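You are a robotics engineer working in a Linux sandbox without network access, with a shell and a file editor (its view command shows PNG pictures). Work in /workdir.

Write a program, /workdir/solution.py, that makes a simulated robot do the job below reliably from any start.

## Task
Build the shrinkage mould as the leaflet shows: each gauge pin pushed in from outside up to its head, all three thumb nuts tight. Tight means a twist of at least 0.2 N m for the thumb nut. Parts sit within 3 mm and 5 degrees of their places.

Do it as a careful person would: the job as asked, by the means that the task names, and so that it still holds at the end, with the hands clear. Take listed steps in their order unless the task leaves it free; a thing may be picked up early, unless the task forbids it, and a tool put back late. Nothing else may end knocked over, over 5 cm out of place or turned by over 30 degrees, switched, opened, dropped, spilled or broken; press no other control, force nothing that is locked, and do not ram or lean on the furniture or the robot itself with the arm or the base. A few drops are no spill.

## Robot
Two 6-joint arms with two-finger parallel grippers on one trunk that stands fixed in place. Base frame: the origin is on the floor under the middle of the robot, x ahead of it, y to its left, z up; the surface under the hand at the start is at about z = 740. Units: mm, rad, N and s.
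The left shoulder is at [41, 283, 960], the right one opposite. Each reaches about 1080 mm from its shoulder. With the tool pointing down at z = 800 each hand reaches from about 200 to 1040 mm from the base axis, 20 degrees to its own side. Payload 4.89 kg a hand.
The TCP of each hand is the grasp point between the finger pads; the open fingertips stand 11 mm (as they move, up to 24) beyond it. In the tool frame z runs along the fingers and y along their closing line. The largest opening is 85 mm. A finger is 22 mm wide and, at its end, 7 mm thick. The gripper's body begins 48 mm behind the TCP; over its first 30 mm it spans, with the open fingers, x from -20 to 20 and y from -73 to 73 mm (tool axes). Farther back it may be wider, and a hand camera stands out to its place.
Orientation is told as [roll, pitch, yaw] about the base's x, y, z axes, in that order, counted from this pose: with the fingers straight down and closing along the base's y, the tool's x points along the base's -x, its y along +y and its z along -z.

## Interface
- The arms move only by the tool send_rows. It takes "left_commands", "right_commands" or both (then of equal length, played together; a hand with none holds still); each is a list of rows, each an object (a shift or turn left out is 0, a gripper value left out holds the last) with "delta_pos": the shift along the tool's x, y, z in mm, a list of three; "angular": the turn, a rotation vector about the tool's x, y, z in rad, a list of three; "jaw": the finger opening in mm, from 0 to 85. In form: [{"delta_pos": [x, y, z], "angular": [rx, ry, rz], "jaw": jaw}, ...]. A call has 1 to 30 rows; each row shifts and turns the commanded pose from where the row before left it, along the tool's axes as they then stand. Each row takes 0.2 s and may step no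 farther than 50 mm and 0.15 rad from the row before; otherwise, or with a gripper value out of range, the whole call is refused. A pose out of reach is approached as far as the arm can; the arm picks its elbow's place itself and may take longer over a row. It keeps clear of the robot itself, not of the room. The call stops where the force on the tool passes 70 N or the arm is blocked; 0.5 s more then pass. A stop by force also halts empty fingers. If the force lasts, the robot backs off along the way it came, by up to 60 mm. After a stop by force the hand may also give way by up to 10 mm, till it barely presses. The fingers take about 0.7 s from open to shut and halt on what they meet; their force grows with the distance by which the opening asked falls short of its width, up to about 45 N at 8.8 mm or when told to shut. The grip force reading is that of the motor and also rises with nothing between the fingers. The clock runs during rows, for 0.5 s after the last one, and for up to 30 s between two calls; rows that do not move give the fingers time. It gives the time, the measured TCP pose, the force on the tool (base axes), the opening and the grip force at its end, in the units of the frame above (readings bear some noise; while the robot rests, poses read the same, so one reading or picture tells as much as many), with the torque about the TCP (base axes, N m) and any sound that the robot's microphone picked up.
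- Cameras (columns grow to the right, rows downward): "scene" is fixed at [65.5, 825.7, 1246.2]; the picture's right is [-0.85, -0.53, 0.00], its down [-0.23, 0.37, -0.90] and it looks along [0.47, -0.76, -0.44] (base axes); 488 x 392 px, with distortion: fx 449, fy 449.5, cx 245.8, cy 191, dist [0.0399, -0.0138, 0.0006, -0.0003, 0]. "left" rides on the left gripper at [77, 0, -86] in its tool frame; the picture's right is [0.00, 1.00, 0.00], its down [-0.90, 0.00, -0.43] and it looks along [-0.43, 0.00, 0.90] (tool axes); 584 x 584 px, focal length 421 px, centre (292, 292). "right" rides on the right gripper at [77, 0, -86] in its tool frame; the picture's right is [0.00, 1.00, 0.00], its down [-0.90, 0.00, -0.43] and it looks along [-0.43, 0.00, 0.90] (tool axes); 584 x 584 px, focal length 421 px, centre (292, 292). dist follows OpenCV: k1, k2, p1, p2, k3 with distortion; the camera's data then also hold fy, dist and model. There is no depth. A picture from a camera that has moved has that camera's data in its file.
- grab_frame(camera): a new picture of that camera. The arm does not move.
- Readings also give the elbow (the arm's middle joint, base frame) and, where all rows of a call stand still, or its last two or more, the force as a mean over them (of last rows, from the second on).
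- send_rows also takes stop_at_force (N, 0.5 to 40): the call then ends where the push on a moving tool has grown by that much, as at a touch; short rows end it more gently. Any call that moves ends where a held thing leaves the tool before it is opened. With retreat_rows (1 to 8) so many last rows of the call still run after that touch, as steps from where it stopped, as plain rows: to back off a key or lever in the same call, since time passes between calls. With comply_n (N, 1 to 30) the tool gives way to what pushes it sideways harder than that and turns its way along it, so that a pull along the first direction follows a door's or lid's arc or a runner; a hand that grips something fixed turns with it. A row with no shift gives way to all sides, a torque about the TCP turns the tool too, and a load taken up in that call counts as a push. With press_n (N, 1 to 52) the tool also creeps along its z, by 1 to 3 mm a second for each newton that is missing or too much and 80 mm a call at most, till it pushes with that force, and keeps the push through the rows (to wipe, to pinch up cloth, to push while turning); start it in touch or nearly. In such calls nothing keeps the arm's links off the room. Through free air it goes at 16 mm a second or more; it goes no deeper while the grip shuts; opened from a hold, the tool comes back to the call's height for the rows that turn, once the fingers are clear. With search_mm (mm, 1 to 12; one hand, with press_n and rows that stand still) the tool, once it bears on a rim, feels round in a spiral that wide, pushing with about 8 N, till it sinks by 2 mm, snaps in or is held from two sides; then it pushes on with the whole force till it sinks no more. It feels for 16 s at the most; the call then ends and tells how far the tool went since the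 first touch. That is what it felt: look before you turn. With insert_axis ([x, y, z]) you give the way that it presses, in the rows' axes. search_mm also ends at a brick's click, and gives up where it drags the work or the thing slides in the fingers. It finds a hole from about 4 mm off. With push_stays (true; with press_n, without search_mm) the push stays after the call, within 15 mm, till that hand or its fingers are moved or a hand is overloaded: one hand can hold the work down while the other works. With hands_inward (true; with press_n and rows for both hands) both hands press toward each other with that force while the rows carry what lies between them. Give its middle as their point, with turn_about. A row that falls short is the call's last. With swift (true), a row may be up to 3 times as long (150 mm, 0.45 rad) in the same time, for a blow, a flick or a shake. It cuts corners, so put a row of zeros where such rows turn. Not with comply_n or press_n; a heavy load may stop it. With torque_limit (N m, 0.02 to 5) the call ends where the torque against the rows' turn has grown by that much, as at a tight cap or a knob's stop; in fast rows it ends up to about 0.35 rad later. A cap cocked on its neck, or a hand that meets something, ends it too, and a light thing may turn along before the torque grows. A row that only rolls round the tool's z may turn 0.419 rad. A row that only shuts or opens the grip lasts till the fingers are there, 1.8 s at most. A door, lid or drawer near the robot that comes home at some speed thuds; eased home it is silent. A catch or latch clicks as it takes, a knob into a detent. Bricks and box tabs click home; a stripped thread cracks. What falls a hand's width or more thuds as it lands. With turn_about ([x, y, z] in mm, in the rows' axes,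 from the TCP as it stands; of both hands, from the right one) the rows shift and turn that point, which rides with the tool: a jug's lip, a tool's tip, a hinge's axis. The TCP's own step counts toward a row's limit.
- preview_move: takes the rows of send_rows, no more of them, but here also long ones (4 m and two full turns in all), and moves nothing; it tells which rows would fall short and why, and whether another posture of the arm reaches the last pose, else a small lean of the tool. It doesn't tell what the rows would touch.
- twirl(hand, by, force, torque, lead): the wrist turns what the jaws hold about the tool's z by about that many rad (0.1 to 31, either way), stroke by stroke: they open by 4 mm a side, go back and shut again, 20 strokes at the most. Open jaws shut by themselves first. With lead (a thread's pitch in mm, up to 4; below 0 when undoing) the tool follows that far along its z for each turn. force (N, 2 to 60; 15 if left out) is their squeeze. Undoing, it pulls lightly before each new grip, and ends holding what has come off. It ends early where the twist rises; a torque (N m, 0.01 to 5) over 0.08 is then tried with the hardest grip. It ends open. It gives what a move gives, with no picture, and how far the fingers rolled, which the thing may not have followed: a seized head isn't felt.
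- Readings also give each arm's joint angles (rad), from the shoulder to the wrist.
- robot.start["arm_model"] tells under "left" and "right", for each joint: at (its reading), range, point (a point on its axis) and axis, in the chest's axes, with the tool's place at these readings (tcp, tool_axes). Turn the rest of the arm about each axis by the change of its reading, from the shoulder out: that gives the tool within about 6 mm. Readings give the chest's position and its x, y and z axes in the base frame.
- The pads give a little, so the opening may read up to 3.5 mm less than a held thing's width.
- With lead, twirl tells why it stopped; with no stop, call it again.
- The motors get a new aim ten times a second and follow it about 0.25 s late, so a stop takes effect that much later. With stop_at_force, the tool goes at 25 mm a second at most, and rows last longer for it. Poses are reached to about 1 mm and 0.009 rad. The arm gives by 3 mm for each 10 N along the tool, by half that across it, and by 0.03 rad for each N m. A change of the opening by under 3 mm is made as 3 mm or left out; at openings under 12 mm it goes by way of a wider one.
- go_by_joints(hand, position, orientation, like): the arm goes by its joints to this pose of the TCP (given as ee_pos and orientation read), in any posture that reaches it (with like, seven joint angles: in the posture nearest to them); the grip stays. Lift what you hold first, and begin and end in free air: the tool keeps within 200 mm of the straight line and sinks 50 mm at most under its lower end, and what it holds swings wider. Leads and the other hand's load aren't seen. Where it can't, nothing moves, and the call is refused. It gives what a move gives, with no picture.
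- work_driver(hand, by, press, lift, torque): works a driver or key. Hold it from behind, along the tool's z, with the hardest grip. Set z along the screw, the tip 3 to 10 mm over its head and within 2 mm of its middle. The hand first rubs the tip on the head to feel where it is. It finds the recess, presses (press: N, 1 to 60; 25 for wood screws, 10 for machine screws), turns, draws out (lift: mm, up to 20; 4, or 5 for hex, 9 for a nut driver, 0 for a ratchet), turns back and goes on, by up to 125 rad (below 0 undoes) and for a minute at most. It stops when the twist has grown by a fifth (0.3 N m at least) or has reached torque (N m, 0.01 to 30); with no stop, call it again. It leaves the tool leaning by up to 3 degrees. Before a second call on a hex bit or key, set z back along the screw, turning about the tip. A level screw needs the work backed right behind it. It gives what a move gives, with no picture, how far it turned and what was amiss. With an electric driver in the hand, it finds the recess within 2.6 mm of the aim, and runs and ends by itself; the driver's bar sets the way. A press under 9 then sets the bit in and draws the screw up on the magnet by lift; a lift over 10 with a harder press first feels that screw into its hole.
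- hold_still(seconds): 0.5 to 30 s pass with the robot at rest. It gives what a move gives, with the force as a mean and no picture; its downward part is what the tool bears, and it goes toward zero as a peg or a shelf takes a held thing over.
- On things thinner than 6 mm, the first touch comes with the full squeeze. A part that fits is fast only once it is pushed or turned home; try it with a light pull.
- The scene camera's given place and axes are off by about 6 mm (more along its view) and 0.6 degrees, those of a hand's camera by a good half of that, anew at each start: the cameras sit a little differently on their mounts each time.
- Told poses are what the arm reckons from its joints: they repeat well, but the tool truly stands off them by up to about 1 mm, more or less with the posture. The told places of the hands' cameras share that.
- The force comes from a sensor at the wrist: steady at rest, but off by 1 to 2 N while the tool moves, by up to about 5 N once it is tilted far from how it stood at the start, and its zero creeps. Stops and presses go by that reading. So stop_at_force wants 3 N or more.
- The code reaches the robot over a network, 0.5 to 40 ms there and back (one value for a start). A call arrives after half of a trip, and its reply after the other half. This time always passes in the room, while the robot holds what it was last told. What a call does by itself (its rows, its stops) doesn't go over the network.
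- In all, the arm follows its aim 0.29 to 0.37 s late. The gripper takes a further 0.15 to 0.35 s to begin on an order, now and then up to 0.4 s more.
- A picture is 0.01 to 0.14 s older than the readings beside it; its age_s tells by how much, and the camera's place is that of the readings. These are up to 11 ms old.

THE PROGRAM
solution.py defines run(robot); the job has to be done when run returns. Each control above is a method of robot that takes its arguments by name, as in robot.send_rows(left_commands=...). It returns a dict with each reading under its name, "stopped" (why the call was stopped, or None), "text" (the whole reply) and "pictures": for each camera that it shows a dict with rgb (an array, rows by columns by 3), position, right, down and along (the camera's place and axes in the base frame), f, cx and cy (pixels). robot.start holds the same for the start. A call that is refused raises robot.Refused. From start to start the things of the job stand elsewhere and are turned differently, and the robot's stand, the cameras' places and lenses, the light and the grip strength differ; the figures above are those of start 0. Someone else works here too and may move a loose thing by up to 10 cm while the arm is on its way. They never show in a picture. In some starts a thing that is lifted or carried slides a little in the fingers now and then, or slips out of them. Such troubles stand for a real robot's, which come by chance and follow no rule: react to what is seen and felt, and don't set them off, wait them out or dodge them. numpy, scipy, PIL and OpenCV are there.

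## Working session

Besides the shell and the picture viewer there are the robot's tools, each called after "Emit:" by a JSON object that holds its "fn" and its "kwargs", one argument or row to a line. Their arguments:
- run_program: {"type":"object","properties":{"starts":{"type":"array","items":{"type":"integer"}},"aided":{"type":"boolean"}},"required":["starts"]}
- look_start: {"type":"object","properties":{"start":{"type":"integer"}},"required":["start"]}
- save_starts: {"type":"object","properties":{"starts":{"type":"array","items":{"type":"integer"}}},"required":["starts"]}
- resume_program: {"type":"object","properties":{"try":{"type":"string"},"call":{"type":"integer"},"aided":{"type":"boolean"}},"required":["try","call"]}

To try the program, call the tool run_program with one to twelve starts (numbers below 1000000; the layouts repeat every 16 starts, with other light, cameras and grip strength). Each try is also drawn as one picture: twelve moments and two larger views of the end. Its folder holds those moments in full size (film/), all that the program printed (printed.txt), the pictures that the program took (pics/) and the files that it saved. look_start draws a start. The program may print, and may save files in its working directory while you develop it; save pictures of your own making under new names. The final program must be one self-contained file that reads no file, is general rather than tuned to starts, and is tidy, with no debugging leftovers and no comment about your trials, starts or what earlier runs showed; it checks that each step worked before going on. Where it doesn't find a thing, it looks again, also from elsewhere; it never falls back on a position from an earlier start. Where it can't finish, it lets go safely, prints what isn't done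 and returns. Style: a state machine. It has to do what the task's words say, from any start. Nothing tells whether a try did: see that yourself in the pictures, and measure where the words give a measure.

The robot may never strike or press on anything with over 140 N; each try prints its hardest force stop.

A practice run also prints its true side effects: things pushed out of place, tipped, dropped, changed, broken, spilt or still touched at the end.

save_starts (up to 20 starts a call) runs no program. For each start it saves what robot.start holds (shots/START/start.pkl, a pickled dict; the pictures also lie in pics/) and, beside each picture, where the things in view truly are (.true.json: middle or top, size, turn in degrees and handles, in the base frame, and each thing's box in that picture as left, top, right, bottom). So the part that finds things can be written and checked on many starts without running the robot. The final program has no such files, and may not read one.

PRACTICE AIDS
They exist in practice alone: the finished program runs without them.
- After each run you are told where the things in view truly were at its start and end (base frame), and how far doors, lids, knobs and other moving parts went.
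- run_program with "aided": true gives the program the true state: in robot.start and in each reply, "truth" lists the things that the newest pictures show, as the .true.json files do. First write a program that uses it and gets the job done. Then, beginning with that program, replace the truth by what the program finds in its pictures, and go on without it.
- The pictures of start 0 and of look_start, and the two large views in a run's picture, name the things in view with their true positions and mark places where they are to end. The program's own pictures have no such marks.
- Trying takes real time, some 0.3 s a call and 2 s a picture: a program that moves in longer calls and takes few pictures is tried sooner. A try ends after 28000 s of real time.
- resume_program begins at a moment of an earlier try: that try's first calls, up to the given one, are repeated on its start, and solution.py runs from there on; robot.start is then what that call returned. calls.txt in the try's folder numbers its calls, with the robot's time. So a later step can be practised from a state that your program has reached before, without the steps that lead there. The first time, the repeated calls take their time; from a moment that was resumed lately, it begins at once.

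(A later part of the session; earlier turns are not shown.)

```bash
cd /workdir && cat src/70_planning.py; cat dev/dbg.py; cat dev/log.sh dev/resume.sh dev/build.sh
```

```text
# --------------------------------------------------------------------------- planning grips and ways

Grip = collections.namedtuple("Grip", "cost held width opening sound")
Goal = collections.namedtuple("Goal", "cost T slot in_air", defaults=(None, False))
Move = collections.namedtuple("Move", "cost hand thing grip goal")
Choices = collections.namedtuple("Choices", "along depth lean slack")

# For each kind, each choice with its cost: where along the part the pads take it, how far past that place
# the fingertips reach, how far the tool leans, and how much wider than the part the fingers open first.
GRIP_CHOICES = {
    "wall": Choices({0: 0, 12: 1.5, -12: 1.5, 24: 4, -24: 4, 40: 9, -40: 9}, {7: 0, 2.5: 0.5, -4: 1.5, -14: 6},
                    {0: 0, 15: 3, -15: 3, 30: 6, -30: 6}, {16: 0, 9: 0.7, 5: 2}),
    "block": Choices({0: 0, 6: 2, -6: 2}, {6: 0, 0: 0.5, -3: 1.5, -10: 3},
                     {0: 0, 15: 3, -15: 3, 30: 5, -30: 5, 45: 5.5, -45: 5.5}, {16: 0, 9: 0.7, 5: 2}),
    "pin": Choices({-6.5: 0, -5: 0.5, -9: 1.5, 0: 2, 6: 3, -13: 5}, {5.2: 0, 3.5: 2, 2: 5},
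                   {0: 0, 15: 3, -15: 3, 35: 4, -35: 4}, {14: 0, 8: 0.7, 4.5: 2}),
    "nut": Choices({0: 0, -3: 1, 3: 1, -7: 3}, {6: 0, 4.5: 0.3, 2.5: 2},
                   {0: 0, 30: 1, -30: 1, 38: 1, -38: 1, 45: 1, -45: 1, 20: 2, -20: 2}, {16: 0, 9: 0.7, 5: 2}),
    "frame": Choices({0: 0, 15: 2, -15: 2}, {-7: 0}, {0: 0, 15: 3, -15: 3, 30: 6, -30: 6}, {16: 0, 9: 1}),
}
RESTS = {"wall": pose((0, 0, 20)), "block": pose((0, 0, 20)), "pin": pose((-10, 0, 7.5)), "frame": pose(),
         "nut": pose((0, 0, 30), about(Y_AXIS, 90))}
RELEASE_SLACK, LEAST_GAP, AMPLE_GAP, SHARED_GRIP = 8.0, 0.8, 4.0, 24.0


def tool_pose(place, yaw=0, pitch=0, roll=0):
    return pose(place, about(UP, yaw) @ about(Y_AXIS, pitch) @ about(X_AXIS, roll) @ TOOL_DOWN)


def closings_for(thing):
    """The lines along which the fingers may shut on a thing: direction, middle, width and cost."""
    origin, half = np.zeros(3), thing.shape.solids[0].half
    if thing.kind == "frame":
        lines = [(Y_AXIS, origin, 55.0, 0), (Y_AXIS, 25 * Y_AXIS, 4.8, 6), (Y_AXIS, -25 * Y_AXIS, 4.8, 6)]
    elif thing.kind in BOXES:
        lines = [(axis, origin, 2 * h, 0) for axis, h in zip(np.eye(3), half) if 2 * h < OPEN]
    else:
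        spokes = [about(X_AXIS, roll) @ Y_AXIS for roll in range(0, 180, 20)]
        lines = [(y, origin, 2 * half[0], 12 * abs(y @ thing.T[2, :3])) for y in spokes]
        lines += [(X_AXIS, 16.5 * X_AXIS, 48.0, 7)] if thing.kind == "pin" else []
    return [(sign * y, *rest) for y, *rest in lines for sign in (1, -1) if abs(y @ thing.T[2, :3]) < 0.66]


def grips_for(thing):
    """The ways to take a thing as it lies, the handiest first."""
    choices, down, grips = GRIP_CHOICES[thing.kind], -thing.T[2, :3], []
    if is_upright_round(thing):
        choices = choices._replace(along={0: 0}, lean={0: 0} if thing.kind == "nut" and down[0] > 0 else choices.lean)
    for y, middle, width, line_cost in closings_for(thing):
        lengthwise = X_AXIS if abs(y[0]) < 0.5 else Y_AXIS
        straight = max((s * a for a in (lengthwise, cross(y, lengthwise)) for s in (1, -1)), key=lambda a: a @ down)
        for lean, lean_cost in choices.lean.items():
            z = about(y, lean) @ straight
            axes = np.column_stack([cross(y, z), y, z])
            for (along, a), (depth, b) in itertools.product(choices.along.items(), choices.depth.items()):
                held = inverse(pose(middle + along * lengthwise + (depth - fingertip(width)) * z, axes))
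                cost = line_cost + lean_cost + a + b
                sound = cost < 5 and (thing.kind != "nut" or z[0] > 0.999)
                grips += [Grip(cost + c, held, width, width + slack, sound) for slack, c in choices.slack.items()]
    return sorted(grips, key=lambda grip: grip.cost)


def lifted(T, points, level):
    """The pose, raised as far as it takes to bring all these points of it above a level."""
    return shifted(T, UP * max(0.0, level - carry(T, points)[:, 2].min()))


def entry_of(kind, goal):
    """The pose from which a part goes straight to its goal, if not from above."""
    return goal.T @ pose((-ENTRY["pin"] - 6, 0, 0)) if kind == "pin" and goal.slot else goal.T


def rolled_for(grip, T):
    """A lying round part's pose, rolled about its axis so that the tool that holds it points down."""
    roll = math.atan2(-T[2, 2], -T[2, 1]) - math.atan2(grip.held[2, 2], grip.held[2, 1])
    return T @ pose(axes=turn(roll * X_AXIS))


def lying_rest(thing):
    """How a thing lies on a bare top with the same side down as now."""
    axes = about(Y_AXIS, 6 if thing.kind == "nut" else 0) if thing.kind in ROUND else levelled(thing.T)[:3, :3]
    return pose(-UP * (thing.shape.skin @ axes[2]).min(), axes)


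def plan_move(bench, hands, things):
    """The best next move for any of these things: into its slot or, failing that, toward a handier pose."""
    for plan in (Planner.into_slot, Planner.onto_its_foot, Planner.into_other_hand, Planner.into_the_open):
        best = None
        for thing in things:
            best = plan(Planner(bench, thing), hands, thing, best.cost if best else np.inf) or best
        if best:
            return best
    return None


class Planner:
    """Chooses hands, grips and ways that are within reach and clear of what is on the bench."""

    def __init__(self, bench, without=None):
        self.bench, self.without = bench, without
        self.bodies, self.ceiling = bench.bodies(without), bench.ceiling()

    # ----- what a pose costs

    def gap(self, hand, T, points, limit):
        """The least distance from these points of the hand, or from its arm, to anything."""
        arm = self.bodies.clearance(hand.arm.posture(T)[1], LINK_RADIUS + limit) - LINK_RADIUS
        return min(arm, self.bodies.clearance(carry(T, points), limit))

    def strain(self, hand, thing, grip, T, openings):
        """The cost of holding a thing in this pose and of hovering over that, or None where the hand can't."""
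        tool = T @ inverse(grip.held)
        lowest = min(tool[2, 3] - 27, (thing.shape.skin @ T[2, :3]).min() + T[2, 3])
        above = shifted(tool, UP * max(0.0, self.ceiling - lowest))
        if tool[2, 2] > -0.3 or not hand.arm.reaches(above):
            return None
        gap = AMPLE_GAP
        for opening in openings:
            points = carry(tool, gripper_skin(round(opening)))
            least = self.bodies.clearance(points, AMPLE_GAP)
            if least < LEAST_GAP:
                return None
            if least < gap:
                gap = min(gap, 2 * least, self.bodies.clearance(points + 3 * UP, AMPLE_GAP))
        points = gripper_skin(round(openings[0]))
        if not hand.arm.reaches(tool) or any(self.gap(hand, shifted(tool, z * UP), points, 1) < 0.5 for z in (10, 28)):
            return None
        _, _, bend, _, _, spin = hand.arm.posture(above)[0]
        awkward = 6 * max(0.7 - bend, 0) + 3 * max(abs(spin) - 2.5, 0) + 0.1 * abs(spin) + 4 * (1 + tool[2, 2]) ** 2
        return AMPLE_GAP - gap + awkward

    def taking(self, hand, thing, grip):
        strain = self.strain(hand, thing, grip, thing.T, (grip.opening, grip.width))
        tool = thing.T @ inverse(grip.held)
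        return None if strain is None else strain + turned(hand.aim, tool) / 200 + apart(hand.aim, tool) / 600

    def putting(self, hand, thing, grip, goal):
        poses = (goal.T, entry_of("pin", goal)) if goal.slot and thing.kind == "pin" else (goal.T,)
        strains = [self.strain(hand, thing, grip, T, (grip.width + RELEASE_SLACK,)) for T in poses]
        return None if None in strains else max(strains)

    def best_goal(self, hand, thing, grip, goals):
        """The cheapest of the goals for a thing in this grip, or None."""
        best = None
        for goal in goals:
            if best and goal.cost >= best.cost - 0.3:
                break
            if thing.kind in ROUND and abs(goal.T[2, 0]) < 0.5:
                goal = goal._replace(T=rolled_for(grip, goal.T))
            cost = self.putting(hand, thing, grip, goal) if goal.T[2, :3] @ grip.held[2, :3] < -0.3 else None
            if cost is not None and (best is None or goal.cost + cost < best.cost):
                best = goal._replace(cost=goal.cost + cost)
        return best

    def best_move(self, hands, thing, goals, bound, grips=None):
        """The cheapest way to take a thing and bring it to one of the goals, if that costs less than the bound."""
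        best, goal_of = None, {}
        for grip in (grips_for(thing) if grips is None else grips) if goals else ():
            if grip.cost >= bound - 2.0:
                break
            for hand in hands:
                key = hand.side, grip.held.tobytes()
                taking = self.taking(hand, thing, grip) if goal_of.get(key, True) else None
                if taking is not None and grip.cost + taking < bound:
                    if key not in goal_of:
                        goal_of[key] = self.best_goal(hand, thing, grip, goals)
                    if goal_of[key] and grip.cost + taking + goal_of[key].cost < bound:
                        bound = grip.cost + taking + goal_of[key].cost
                        best = Move(bound, hand, thing, grip, goal_of[key])
        return best

    # ----- where a part may go

    def slot_goals(self, thing):
        """All the poses in which a part is right in a free slot that no stray part lies in."""
        strays = bodies_of([t for t in self.bench.loose if t is not self.without and self.bench.lies_on_base(t)])
        started, goals = self.bench.started_slot(thing), []
        ways = HALF_TURNS if thing.kind in BOXES else [pose()]
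        if thing.kind == "nut":
            ways = [pose(axes=about(X_AXIS, roll)) for roll in range(0, 360, 30)]
        for slot in [started] if started else self.bench.free_slots(thing.kind):
            T = self.bench.slot_pose(slot)
            if strays is None or all(strays.clearance(carry(shifted(T, rise * UP), thing.shape.skin), 2) > 1
                                     for rise in (0, 30)):
                goals += [Goal(0.0, T @ way, slot) for way in ways]
        return goals

    def rest_goals(self, thing, rest, toward, room):
        """Poses for a thing at the roomy spots of the bench that lie most on its way to a place."""
        others, grid, spots = bodies_of(self.bench.things(self.without)), self.bench.spots, []
        free = others.distances(grid + 12 * UP).min(0)
        detour = sum(np.linalg.norm(grid - place, axis=1) for place in (thing.place, toward, toward))
        for index in np.argsort(0.7 * detour - 4 * np.minimum(free, 110)):
            if free[index] > room + 15 and all(np.linalg.norm(grid[index] - spot) > 70 for spot in spots):
                spots.append(grid[index])
                poses = [level_pose(*grid[index], yaw) @ rest for yaw in range(0, 360, 30)]
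                yield [Goal(0.3 * len(spots), T) for T in poses if others.clearance(carry(T, thing.shape.skin), room) >= room]

    def foot_goals(self, hands, thing):
        """Places where a thing can be put down the right way up, and from where it can go on into a slot."""
        goals = []
        for here in self.rest_goals(thing, RESTS[thing.kind], self.bench.base[:3, 3], 25):
            there = Thing(thing.kind, here[0].T) if here else None
            if there and self.into_slot(hands, there, 9):
                goals += here
            if len(goals) >= 30:
                break
        flipped = [goal._replace(T=goal.T @ HALF_TURNS[2]) for goal in goals if thing.kind in BOXES]
        return sorted(goals + flipped, key=lambda goal: goal.cost)

    def open_goals(self, thing):
        """Places between the arms where a thing can be laid down as it is, with room all round."""
        spots = itertools.islice(filter(None, self.rest_goals(thing, lying_rest(thing), self.meeting(), 30)), 8)
        return [goal for here in spots for goal in here if apart(goal.T, thing.T) > 60]

    def meeting(self):
        """A place over the bench that both hands reach well."""
        return np.array([np.clip(self.bench.spots[:, 0].mean(), 560, 680), 0, self.ceiling + 55])

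    # ----- the kinds of move

    def into_slot(self, hands, thing, bound):
        if thing.kind == "pin" and abs(thing.T[2, 0]) > 1e-6 and not self.bench.started_slot(thing):
            return None
        grips = [grip for grip in grips_for(thing) if grip.sound]
        return self.best_move(hands, thing, self.slot_goals(thing), bound, grips)

    def onto_its_foot(self, hands, thing, bound):
        return self.best_move(hands, thing, self.foot_goals(hands, thing), bound)

    def into_other_hand(self, hands, thing, bound):
        """A wall that lies flat is taken across its height and held out, half turned up, for the other hand."""
        best = None
        for grip in grips_for(thing) if thing.kind == "wall" else ():
            if grip.width > 20 and abs(grip.held[2, 1]) > 0.999 and abs(abs(grip.held[0, 3]) - SHARED_GRIP) < 1:
                for hand in hands:
                    goal = Goal(0.0, tool_pose(self.meeting(), roll=-45 * hand.arm.flip[1]) @ grip.held, in_air=True)
                    best = self.best_move([hand], thing, [goal], best.cost if best else bound, [grip]) or best
        return best

    def into_the_open(self, hands, thing, bound):
        return self.best_move(hands, thing, self.open_goals(thing), bound)

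    def taking_over(self, hand, giver):
        """The grip with which a hand takes a wall out of the other one."""
        wall = giver.pose @ giver.load.T
        tool = tool_pose(wall[:3, 3], roll=-45 * hand.arm.flip[1])
        straight = np.rint(tool[:3, :3].T @ wall[:3, :3])
        aside = SHARED_GRIP * np.sign(giver.load.T[0, 3])
        return Grip(0.0, pose((-aside, 0, fingertip(10) - 7), straight), 10.0, 30.0, True)

    def onward(self, hands, hand, grip, slots):
        """The best move for the part that a hand holds: into a slot if it may, or else down onto the bench."""
        thing, grip = Thing(hand.load.kind, hand.pose @ hand.load.T), grip._replace(held=hand.load.T)
        for goals in (lambda: self.slot_goals(thing) if slots else [], lambda: self.foot_goals(hands, thing),
                      lambda: self.open_goals(thing)):
            goal = self.best_goal(hand, thing, grip, goals())
            if goal:
                return Move(goal.cost, hand, thing, grip, goal)
        return None

    # ----- the way there

    def route(self, hand, B, jaw=None):
        """Poses that lead the hand up, across and down to B, or None."""
        points = np.vstack([hand.outline(jaw), gripper_skin(20)[::4]])
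        A, (start, end) = hand.aim, (lifted(T, points, self.ceiling) for T in (hand.aim, B))
        if not (hand.arm.reaches(B) and hand.arm.reaches(end)):
            return None
        needed = min(self.gap(hand, T, points, 10) for T in (start, end)) - 1
        for pull, rise in ((0, 0), (0, 35), (70, 20), (150, 20), (260, 40), (150, 200)):
            detour = [shifted(T, (-min(pull, max(T[0, 3] - 450, 0)), 0, rise)) for T in (start, end)] if rise else []
            stations = [start, *detour, end]
            across = [T for a, b in itertools.pairwise(stations) for T in hand.arm.way(a, b)]
            if all(hand.arm.reaches(T) for T in across) and all(self.gap(hand, T, points, 10) > needed for T in across):
                return ([start] if apart(A, start) > 1 else []) + across + ([B] if apart(end, B) > 0 else [])
        return None


import time
np.set_printoptions(precision=2,suppress=True,linewidth=200)
DBG={'n':0}
import builtins
def dbg(*a):
    if 'bench' not in DBG: builtins.print(*a); return
    with open('log.txt','a') as f: builtins.print(*a,file=f)
def print(*a):
    dbg(*a)
    if 'bench' in DBG: builtins.print(str(a[0])[:70])
def dbg_state(job):
    import pickle
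    b=job.bench
    pickle.dump(dict(base=b.base,fitted=b.fitted,loose=[(t.kind,t.T) for t in b.loose],fixtures=[(t.kind,t.T) for t in b.fixtures],spots=b.spots,
        hands=[(h.camera.mount,h.camera.offset,h.camera.gains,h.bias) for h in job.hands],busy=job.hands.index(job.busy)),open('state_%04d.pkl'%job.busy.clock,'wb'))
    dbg('   state at clock %.1f'%job.busy.clock)
def dbg_restore(job,blob):
    import pickle,base64
    d=pickle.loads(base64.b64decode(blob)); b=job.bench
    b.base,b.fitted,b.spots=d['base'],d['fitted'],d['spots']; b.loose=[Thing(*t) for t in d['loose']]; b.fixtures=[Thing(*t) for t in d['fixtures']]
    for h,(m,o,g,bias) in zip(job.hands,d['hands']):
        h.camera.mount,h.camera.offset,h.camera.gains,h.bias=m,o,g,bias; h.aim=h.pose=shifted(h.pose,bias)
    job.busy=job.hands[d['busy']]
def extra_text(t): return ' / '.join(l for l in t.split('\n') if not l.startswith(('left_','right_','chest','clock')))[:400]
def dbg_things(b):
    for t in b.things(): dbg('  ',t.kind,'%.2f'%t.score,t.place,'yaw %.0f rise %.1f'%(heading(t.T),math.degrees(math.asin(np.clip(t.T[2,0],-1,1)))))
def dbg_move(m):
    tool=m.thing.T@inverse(m.grip.held); t2=m.goal.T@inverse(m.grip.held)
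    dbg('   MOVE %s %s at'%(m.hand.side,m.thing.kind),np.round(m.thing.place),'->',m.goal.slot or np.round(m.goal.T[:3,3]),'cost %.1f grip %.1f open %.0f'%(m.cost,m.grip.cost,m.grip.opening),'held',np.round(m.grip.held[:3,3],1),'lean %.0f/%.0f'%(angle_between(tool[:3,2],-UP),angle_between(t2[:3,2],-UP)),'cpu %.0f'%time.process_time())
def dbg_draw(name,views,items,whole=0):
    ims=[]; DBG['n']+=1
    import pickle
    plain=lambda t:('bench',t.base,t.fitted,[plain(x) for x in t.loose],[plain(x) for x in t.fixtures],t.spots) if isinstance(t,Bench) else (t.kind,t.T)
    pickle.dump(([dict(png=cv2.imencode('.png',v.rgb)[1],told=v.told,mount=v.camera.mount,gains=v.camera.gains,f=v.f,centre=v.centre,jaw=v.jaw) for v in views],[plain(t) for t in items],plain(DBG['bench'])),open('d%03d_%s.pkl'%(DBG['n'],name),'wb'))
    for v in views:
        if whole: sc=1.5; M=np.array([[sc,0,.25],[0,sc,.25]]); size=876
        else:
            t=items[0]; uv=v.project(t.place); r=np.linalg.norm(t.shape.skin,axis=1).max()*1.1+12
            size=600; sc=size/(2*r*v.f/np.linalg.norm(t.place-v.eye)); M=np.array([[sc,0,size/2-uv[0]*sc],[0,sc,size/2-uv[1]*sc]])
        im=cv2.warpAffine(v.rgb[:,:,::-1].copy(),M,(size,size),flags=cv2.INTER_CUBIC)
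        for k,t in enumerate(items):
            shape,T=(t.mould_shape(),t.base) if isinstance(t,Bench) else (t.shape,t.T)
            p=carry(T,shape.outline(carry(inverse(T),v.eye))[0]); p=p[~v.fingers.hide(v.eye,p,0.3,0.995)]
            for u in v.project(p)*sc+M[:,2]:
                if abs(u).max()<1e4: cv2.circle(im,(int(u[0]*16),int(u[1]*16)),15,(0,0,255) if k==0 else (0,255,0),-1,cv2.LINE_AA,4)
        ims.append(im)
    if len(ims)==4: ims=[np.vstack(ims[:2]),np.vstack(ims[2:])]
    f='d%03d_%s.jpg'%(DBG['n'],name); cv2.imwrite(f,np.hstack(ims),[1,88]); dbg('   ->',f)
#!/bin/bash
# log.sh RUNDIR [from-pattern]: condensed log
grep -v "call send_rows {'stop_at.*changed by as much\|^\[\(choose\|inspect\|pick\|carry\|seat\|check\|start_pin\|push_home\)\|state at clock\|^   \(wall\|block\|base\|nut\|tray\|rack\|leaflet\|frame\|pin\) " $1/log.txt | awk -v p="${2:-MOVE}" '$0~p{f=1} f' | uniq | cut -c1-${3:-210} | sed 's/^   -> \(d[0-9]*\)_.*/@\1/' | awk '/^@/{t=$0;next} {print (t?t:"") $0; t=""}'
#!/bin/bash
# resume.sh runs/NNN_startS/state_CCCC.pkl : builds a solution that resumes from that state; prints the call to resume at
cd /workdir; echo "DBG['resume']='$(base64 -w0 $1)'" > /tmp/resume.py; dev/build.sh /tmp/resume.py $2
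c=$(basename $1 .pkl | sed 's/state_0*//'); awk -v c=$c '$2<c+1{l=$0} END{print l}' $(dirname $1)/calls.txt
#!/bin/bash
# build.sh [extra files]: src + dev/dbg.py -> solution.py and dev/sol.py;  build.sh final: strips #DBG lines
cd /workdir
if [ "$1" = final ]; then cat src/*.py | grep -v '#DBG$' > solution.py; else cat src/*.py dev/dbg.py > dev/sol.py; cat dev/sol.py "$@" > solution.py; fi
python3 -c "import ast;ast.parse(open('/workdir/solution.py').read())"
```

```bash
cd /workdir && dev/log.sh runs/009_start9 'MOVE.* nut' 330
```

```text
   MOVE left nut at [878. 259. 755.] -> [810. 280. 770.] cost 3.0 grip 1.0 open 42 held [-0.  0. 18.] lean 32/52 cpu 59
@d068   seen 0.76 [-0.13 -0.39 -0.23] yaw 0.27 rise -5.1 z 14.5
   MOVE left nut at [878. 259. 754.] -> [810. 280. 770.] cost 2.7 grip 1.0 open 42 held [ 0.  0. 18.] lean 25/60 cpu 59
   width 26.6 [ 0.9 -0.5  1.5] [-0.31  0.08  0.21]
   taken -0.0 0.36
@d069   brass -0.0 0.37
@d070[put_down]
   rest [-0.31  0.24 -1.36] [-1.2  3.3 -0.5]
   MOVE left nut at [810. 280. 770.] -> ('nut', 0) cost 0.8 grip 0.0 open 42 held [ 0.  0. 18.] lean 0/0 cpu 60
@d071   seen 0.87 [ 0.18 -1.05  0.46] yaw -180.01 rise -89.9 z 30.5
   MOVE left nut at [810. 279. 770.] -> ('nut', 0) cost 0.5 grip 0.0 open 42 held [ 0.  0. 18.] lean 0/0 cpu 60
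   width 26.6 [-0.2  0.3  1.1] [-0.53 -0.16  0.16]
   taken -0.2 0.39
@d072   brass 0.3 0.39
@d073   mould 0.64 [-0.49  0.37  0.04] 0.02
[start_nut]
   rest [-0.09  0.27 -8.56] [-0.1 -0.4  1.5]
[tighten]
   call twirl {'hand': 'left', 'by': 31, 'torque': 0.35, 'lead': 1.25} None [0.4 0.6 1.1] 41.0 | fingers rolled: 20.42 / strokes: 7
   twirled [ 0.6  -0.41  4.46] [0.4 0.6 1.1]
   call twirl {'hand': 'left', 'by': 31, 'torque': 0.35, 'lead': 1.25} None [-0.3  0.4  0.9] 41.0 | fingers rolled: 15.708 / strokes: 6
   twirled [-0.14 -0.21  1.96] [-0.3  0.4  0.9]
   call twirl {'hand': 'left', 'by': 31, 'torque': 0.35, 'lead': 1.25} None [-0.6  0.5  0.4] 40.7 | fingers rolled: 10.594 / strokes: 8
   twirled [ 0.6  -0.22  1.76] [-0.6  0.5  0.4]
   call twirl {'hand': 'left', 'by': 31, 'torque': 0.35, 'lead': 1.25} the twist at the wrist rose to the torque asked for [0.  0.1 0.8] 40.0 | fingers rolled: 0.0 / strokes: 2 / stopped: the twist at the wrist rose to the torque asked for
   twirled [ 0.8  -0.33  1.76] [0.  0.1 0.8]
   clock 992
@d074   filled? ('nut', 0) 0.50 [-0.03  0.   -0.03] [0.5  0.46 0.27 0.22]
   MOVE left nut at [649. 427. 754.] -> [685. 280. 770.] cost 3.0 grip 1.0 open 42 held [ 0.  0. 18.] lean 40/45 cpu 62
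@d075   seen 0.90 [-0.17  0.27  0.84] yaw -0.65 rise -8.4 z 15.2
   MOVE left nut at [649. 427. 755.] -> [685. 280. 770.] cost 2.3 grip 1.0 open 42 held [ 0.  0. 18.] lean 30/52 cpu 63
   width 26.6 [-0.6 -0.4  2.4] [0.11 0.08 0.53]
   taken -0.6 0.25
@d076   brass 0.2 0.27
@d077[put_down]
   rest [ 0.19 -0.4  -1.57] [2.  1.8 1.3]
   MOVE left nut at [685. 280. 770.] -> ('nut', 2) cost 0.5 grip 0.0 open 42 held [ 0.  0. 18.] lean 0/0 cpu 64
@d078   seen 0.80 [-0.74  0.4   1.19] yaw -0.11 rise -89.3 z 31.2
   MOVE left nut at [684. 280. 771.] -> ('nut', 2) cost 0.3 grip 0.0 open 42 held [ 0.  0. 18.] lean 0/0 cpu 64
   width 26.6 [-0.3 -0.1  1.3] [ 0.05 -0.25  0.29]
   taken 0.6 0.39
@d079   brass -0.1 0.40
@d080   mould 0.61 [-0.66 -0.23  0.  ] -0.02
[start_nut]
   rest [-0.92 -0.76 -9.58] [-0.1  0.   1.2]
[tighten]
   call twirl {'hand': 'left', 'by': 31, 'torque': 0.35, 'lead': 1.25} None [-0.1  0.2  0.1] 41.0 | fingers rolled: 17.104 / strokes: 6
   twirled [ 1.4  -0.23  6.78] [-0.1  0.2  0.1]
   call twirl {'hand': 'left', 'by': 31, 'torque': 0.35, 'lead': 1.25} None [-0.3  0.2  0.5] 41.0 | fingers rolled: 15.708 / strokes: 6
   twirled [ 1.16 -0.14  3.68] [-0.3  0.2  0.5]
   call twirl {'hand': 'left', 'by': 31, 'torque': 0.35, 'lead': 1.25} None [-0.6 -0.3  0.2] 40.7 | fingers rolled: 10.315 / strokes: 8
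   twirled [ 0.39 -0.22  3.09] [-0.6 -0.3  0.2]
   call twirl {'hand': 'left', 'by': 31, 'torque': 0.35, 'lead': 1.25} the twist at the wrist rose to the torque asked for [-0.5  0.5  1.1] 40.0 | fingers rolled: 3.7 / strokes: 5 / stopped: the twist at the wrist rose to the torque asked for
   twirled [-0.08 -0.68  3.5 ] [-0.5  0.5  1.1]
   clock 1290
@d081   filled? ('nut', 2) 0.44 [-0.34 -0.01 -0.01] [0.44 0.42 0.32 0.25]
   MOVE left nut at [778. 514. 754.] -> [735. 280. 770.] cost 3.0 grip 1.0 open 42 held [ 0.  0. 18.] lean 40/45 cpu 66
@d082   seen 0.85 [ 0.18 -0.36  0.43] yaw -0.63 rise -8.5 z 14.7
   MOVE left nut at [778. 514. 755.] -> [735. 280. 770.] cost 2.3 grip 1.0 open 42 held [ 0.  0. 18.] lean 30/52 cpu 68
   width 26.6 [-1.6  1.  -0.7] [ 0.74  0.46 -0.52]
   taken -0.5 0.22
@d083   brass 0.6 0.25
@d084[put_down]
   rest [-0.82 -0.03 -1.6 ] [1.9 1.  0.8]
   MOVE left nut at [735. 280. 770.] -> ('nut', 1) cost 1.7 grip 0.0 open 42 held [ 0.  0. 18.] lean 0/0 cpu 68
@d085   seen 0.78 [-1.08 -0.62  1.03] yaw -359.92 rise -89.1 z 31.0
   MOVE left nut at [734. 279. 771.] -> ('nut', 1) cost 1.4 grip 0.0 open 42 held [ 0.  0. 18.] lean 0/0 cpu 68
   width 26.6 [0.  0.1 0.7] [-0.35  0.11 -0.34]
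   taken -0.0 0.39
@d086   brass -0.1 0.39
@d087   mould 0.63 [-0.14  0.06  0.07] 0.11
[start_nut]
   rest [-0.23  0.26 -8.48] [-0.5 -0.5  1.2]
[tighten]
   call twirl {'hand': 'left', 'by': 31, 'torque': 0.35, 'lead': 1.25} None [-0.5  0.6  0.9] 41.0 | fingers rolled: 18.326 / strokes: 7
   twirled [ 0.85 -0.53  5.48] [-0.5  0.6  0.9]
   call twirl {'hand': 'left', 'by': 31, 'torque': 0.35, 'lead': 1.25} None [-0.7  0.1  0.8] 41.0 | fingers rolled: 15.708 / strokes: 6
   twirled [ 1.21 -0.63  2.29] [-0.7  0.1  0.8]
   call twirl {'hand': 'left', 'by': 31, 'torque': 0.35, 'lead': 1.25} the twist at the wrist rose to the torque asked for [-0.3 -0.1  0.7] 40.7 | fingers rolled: 4.416 / strokes: 5 / stopped: the twist at the wrist rose to the torque asked for
   twirled [ 1.12 -0.63  1.79] [-0.3 -0.1  0.7]
   clock 1521
@d088   filled? ('nut', 1) 0.73 [-1.97  0.02 -0.03] [0.73 0.73 0.4  0.4 ]
[review]
[finish]
The mould is built.
clock 1527 cpu 69
```

```bash
cd /workdir && dev/log.sh runs/009_start2 'MOVE.* nut' 260 | sed "s/{'hand': '\(left\|right\)', 'by': 31, 'torque': 0.35, 'lead': 1.25}//" | grep -v "seen 0\|width 26\|taken\|put_down"
```

```text
   MOVE left nut at [528. 387. 754.] -> [585. 180. 770.] cost 2.9 grip 1.0 open 42 held [ 0.  0. 18.] lean 32/52 cpu 65
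   MOVE left nut at [528. 387. 754.] -> [585. 180. 770.] cost 2.2 grip 1.0 open 42 held [ 0.  0. 18.] lean 29/52 cpu 65
@d073   brass -0.0 0.24
   rest [-1.09 -0.65 -1.39] [ 1.3 -0.8  1.3]
   MOVE left nut at [585. 180. 770.] -> ('nut', 0) cost 0.6 grip 0.0 open 42 held [ 0.  0. 18.] lean 0/0 cpu 66
   MOVE left nut at [585. 181. 770.] -> ('nut', 0) cost 0.4 grip 0.0 open 42 held [ 0.  0. 18.] lean 0/0 cpu 66
@d076   brass 0.1 0.38
@d077   mould 0.66 [ 0.3   0.92 -0.  ] -0.15
[start_nut]
   rest [ 0.35 -0.28 -7.46] [-0.6 -0.3  1.3]
[tighten]
   call twirl  None [-0.2 -0.3  0.7] 41.3 | fingers rolled: 20.42 / strokes: 7
   twirled [ 0.18 -0.05  4.46] [-0.2 -0.3  0.7]
   call twirl  None [-0.4 -0.2  0.6] 41.3 | fingers rolled: 15.708 / strokes: 6
   twirled [-0.09  0.05  2.76] [-0.4 -0.2  0.6]
   call twirl  the twist at the wrist rose to the torque asked for [-0.4  0.1  0.4] 40.6 | fingers rolled: 1.815 / strokes: 3 / stopped: the twist at the wrist rose to the torque asked for
   twirled [-0.2   0.36  2.56] [-0.4  0.1  0.4]
   clock 1049
@d078   filled? ('nut', 0) 0.41 [-0.79 -0.02  0.01] [0.41 0.31 0.23 0.24]
check: the nut is not seen in its place
TROUBLE left [635.12 -49.98 861.99] 48.4 1049.2
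[recover]
[search]
@d079[survey]
   MOVE left nut at [735. 386. 753.] -> [585. 180. 770.] cost 3.4 grip 1.3 open 42 held [ 0.   0.  19.5] lean 44/45 cpu 79
   MOVE left nut at [736. 386. 755.] -> [585. 180. 770.] cost 2.7 grip 1.0 open 42 held [ 0.  0. 18.] lean 26/60 cpu 79
@d081   brass -0.0 0.35
   rest [-0.65 -0.57 -1.37] [-1.2 -3.5 -0.5]
   MOVE left nut at [585. 180. 770.] -> ('nut', 0) cost 0.6 grip 0.0 open 42 held [ 0.  0. 18.] lean 0/0 cpu 80
   MOVE left nut at [585. 181. 771.] -> ('nut', 0) cost 0.3 grip 0.0 open 42 held [ 0.  0. 18.] lean 0/0 cpu 80
@d084   brass 6.8 0.21
@d085carry: the nut has slid in the fingers
TROUBLE left [633.38 -51.59 885.6 ] 26.9 1174.4
[recover]
   MOVE left nut at [634. -50. 868.] -> [585. 180. 770.] cost 0.3 grip 0.0 open 42 held [ 1.6  0.  18. ] lean 1/0 cpu 80
   brass 6.8 0.13
   rest [-0.66  0.39 -0.29] [-0.4 -0.1  1.2]
[search]
@d087[survey]
   not seen again nut [583.29 178.61 770.52] 0.25 False
   found nut 0.84 [591.08 178.36 753.68] [-0.05 -0.    1.  ] yaw -179 []
   MOVE left nut at [591. 178. 754.] -> [585. 180. 770.] cost 3.3 grip 1.0 open 42 held [ 0.  0. 18.] lean 35/52 cpu 91
   MOVE left nut at [591. 179. 755.] -> [585. 180. 770.] cost 2.2 grip 1.0 open 42 held [ 0.  0. 18.] lean 31/52 cpu 91
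@d089   brass 0.2 0.32
   rest [-0.53  0.29 -1.23] [ 0.8 -0.6  1. ]
   MOVE left nut at [585. 180. 770.] -> ('nut', 0) cost 0.6 grip 0.0 open 42 held [ 0.  0. 18.] lean 0/0 cpu 92
   MOVE left nut at [585. 180. 770.] -> ('nut', 0) cost 0.4 grip 0.0 open 42 held [ 0.  0. 18.] lean 0/0 cpu 92
@d092   brass 0.6 0.21
@d093   mould 0.59 [-0.33  0.14  0.02] 0.05
[start_nut]
start_nut: the left hand was stopped: the arm fell short
TROUBLE left [635.66 -55.46 882.59] 26.1 1314.3
[recover]
   MOVE left nut at [637. -56. 865.] -> [585. 180. 770.] cost 0.5 grip 0.0 open 42 held [ 1.5  0.  18. ] lean 1/0 cpu 93
   brass 3.2 0.15
   rest [-0.08 -0.19  2.25] [-0.7  0.1 -0.2]
[search]
@d095[survey]
   not seen again nut [585.89 180.87 771.15] 0.14 False
   found nut 0.77 [587.39 183.59 752.64] [-0.09 -0.    1.  ] yaw -155 []
   MOVE left nut at [587. 184. 753.] -> [585. 180. 770.] cost 3.3 grip 1.0 open 42 held [ 0.  0. 18.] lean 33/52 cpu 102
   MOVE left nut at [587. 183. 754.] -> [585. 180. 770.] cost 2.2 grip 1.0 open 42 held [ 0.  0. 18.] lean 29/52 cpu 103
@d097   brass -0.8 0.27
   rest [-0.1   0.42 -0.77] [ 0.6 -0.9  1.2]
   MOVE left nut at [585. 180. 770.] -> ('nut', 0) cost 0.6 grip 0.0 open 42 held [ 0.  0. 18.] lean 0/0 cpu 103
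   MOVE left nut at [585. 180. 771.] -> ('nut', 0) cost 0.4 grip 0.0 open 42 held [ 0.  0. 18.] lean 0/0 cpu 103
@d100   brass 0.4 0.21
@d101   mould 0.61 [ 0.15 -0.05  0.03] -0.03
[start_nut]
   rest [ -0.72   1.77 -24.44] [0.7 0.  1.1]
start_nut: the nut does not sit on its stud
TROUBLE left [635.92 -50.55 874.42] 26.1 1478.0
[recover]
   MOVE left nut at [635. -52. 869.] -> [585. 180. 770.] cost 0.5 grip 0.0 open 42 held [ 0.9 -0.  18. ] lean 1/0 cpu 104
   brass -5.0 0.14
   rest [-1.   -0.09  1.77] [-0.4 -0.7 -0.2]
[search]
@d103[survey]
   not seen again nut [581.68 180.64 770.08] 0.25 False
   found nut 0.77 [589.93 183.19 753.53] [-0.13  0.    0.99] yaw -149 []
   MOVE left nut at [590. 183. 754.] -> [585. 180. 770.] cost 3.1 grip 1.0 open 42 held [ 0.  0. 18.] lean 38/45 cpu 114
   MOVE left nut at [590. 183. 754.] -> [585. 180. 770.] cost 2.2 grip 1.0 open 42 held [ 0.  0. 18.] lean 30/52 cpu 114
@d105   brass 0.3 0.32
   rest [-0.21  0.16 -1.37] [ 1.5 -1.3  2. ]
[finish]
Not done: 3 x nut
clock 1610 cpu 115
```

```bash
cd /workdir && python3 - <<'E'
import cv2,numpy as np,glob
fs=['runs/009_start2/d078_check.jpg','runs/009_start9/d074_check.jpg','runs/009_start9/d081_check.jpg','runs/009_start9/d088_check.jpg']
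ims=[cv2.imread(f) for f in fs]
cv2.imwrite('/tmp/a.png',np.vstack([np.hstack(ims[:2]),np.hstack(ims[2:])]))
E
```

```text
(no output)
```

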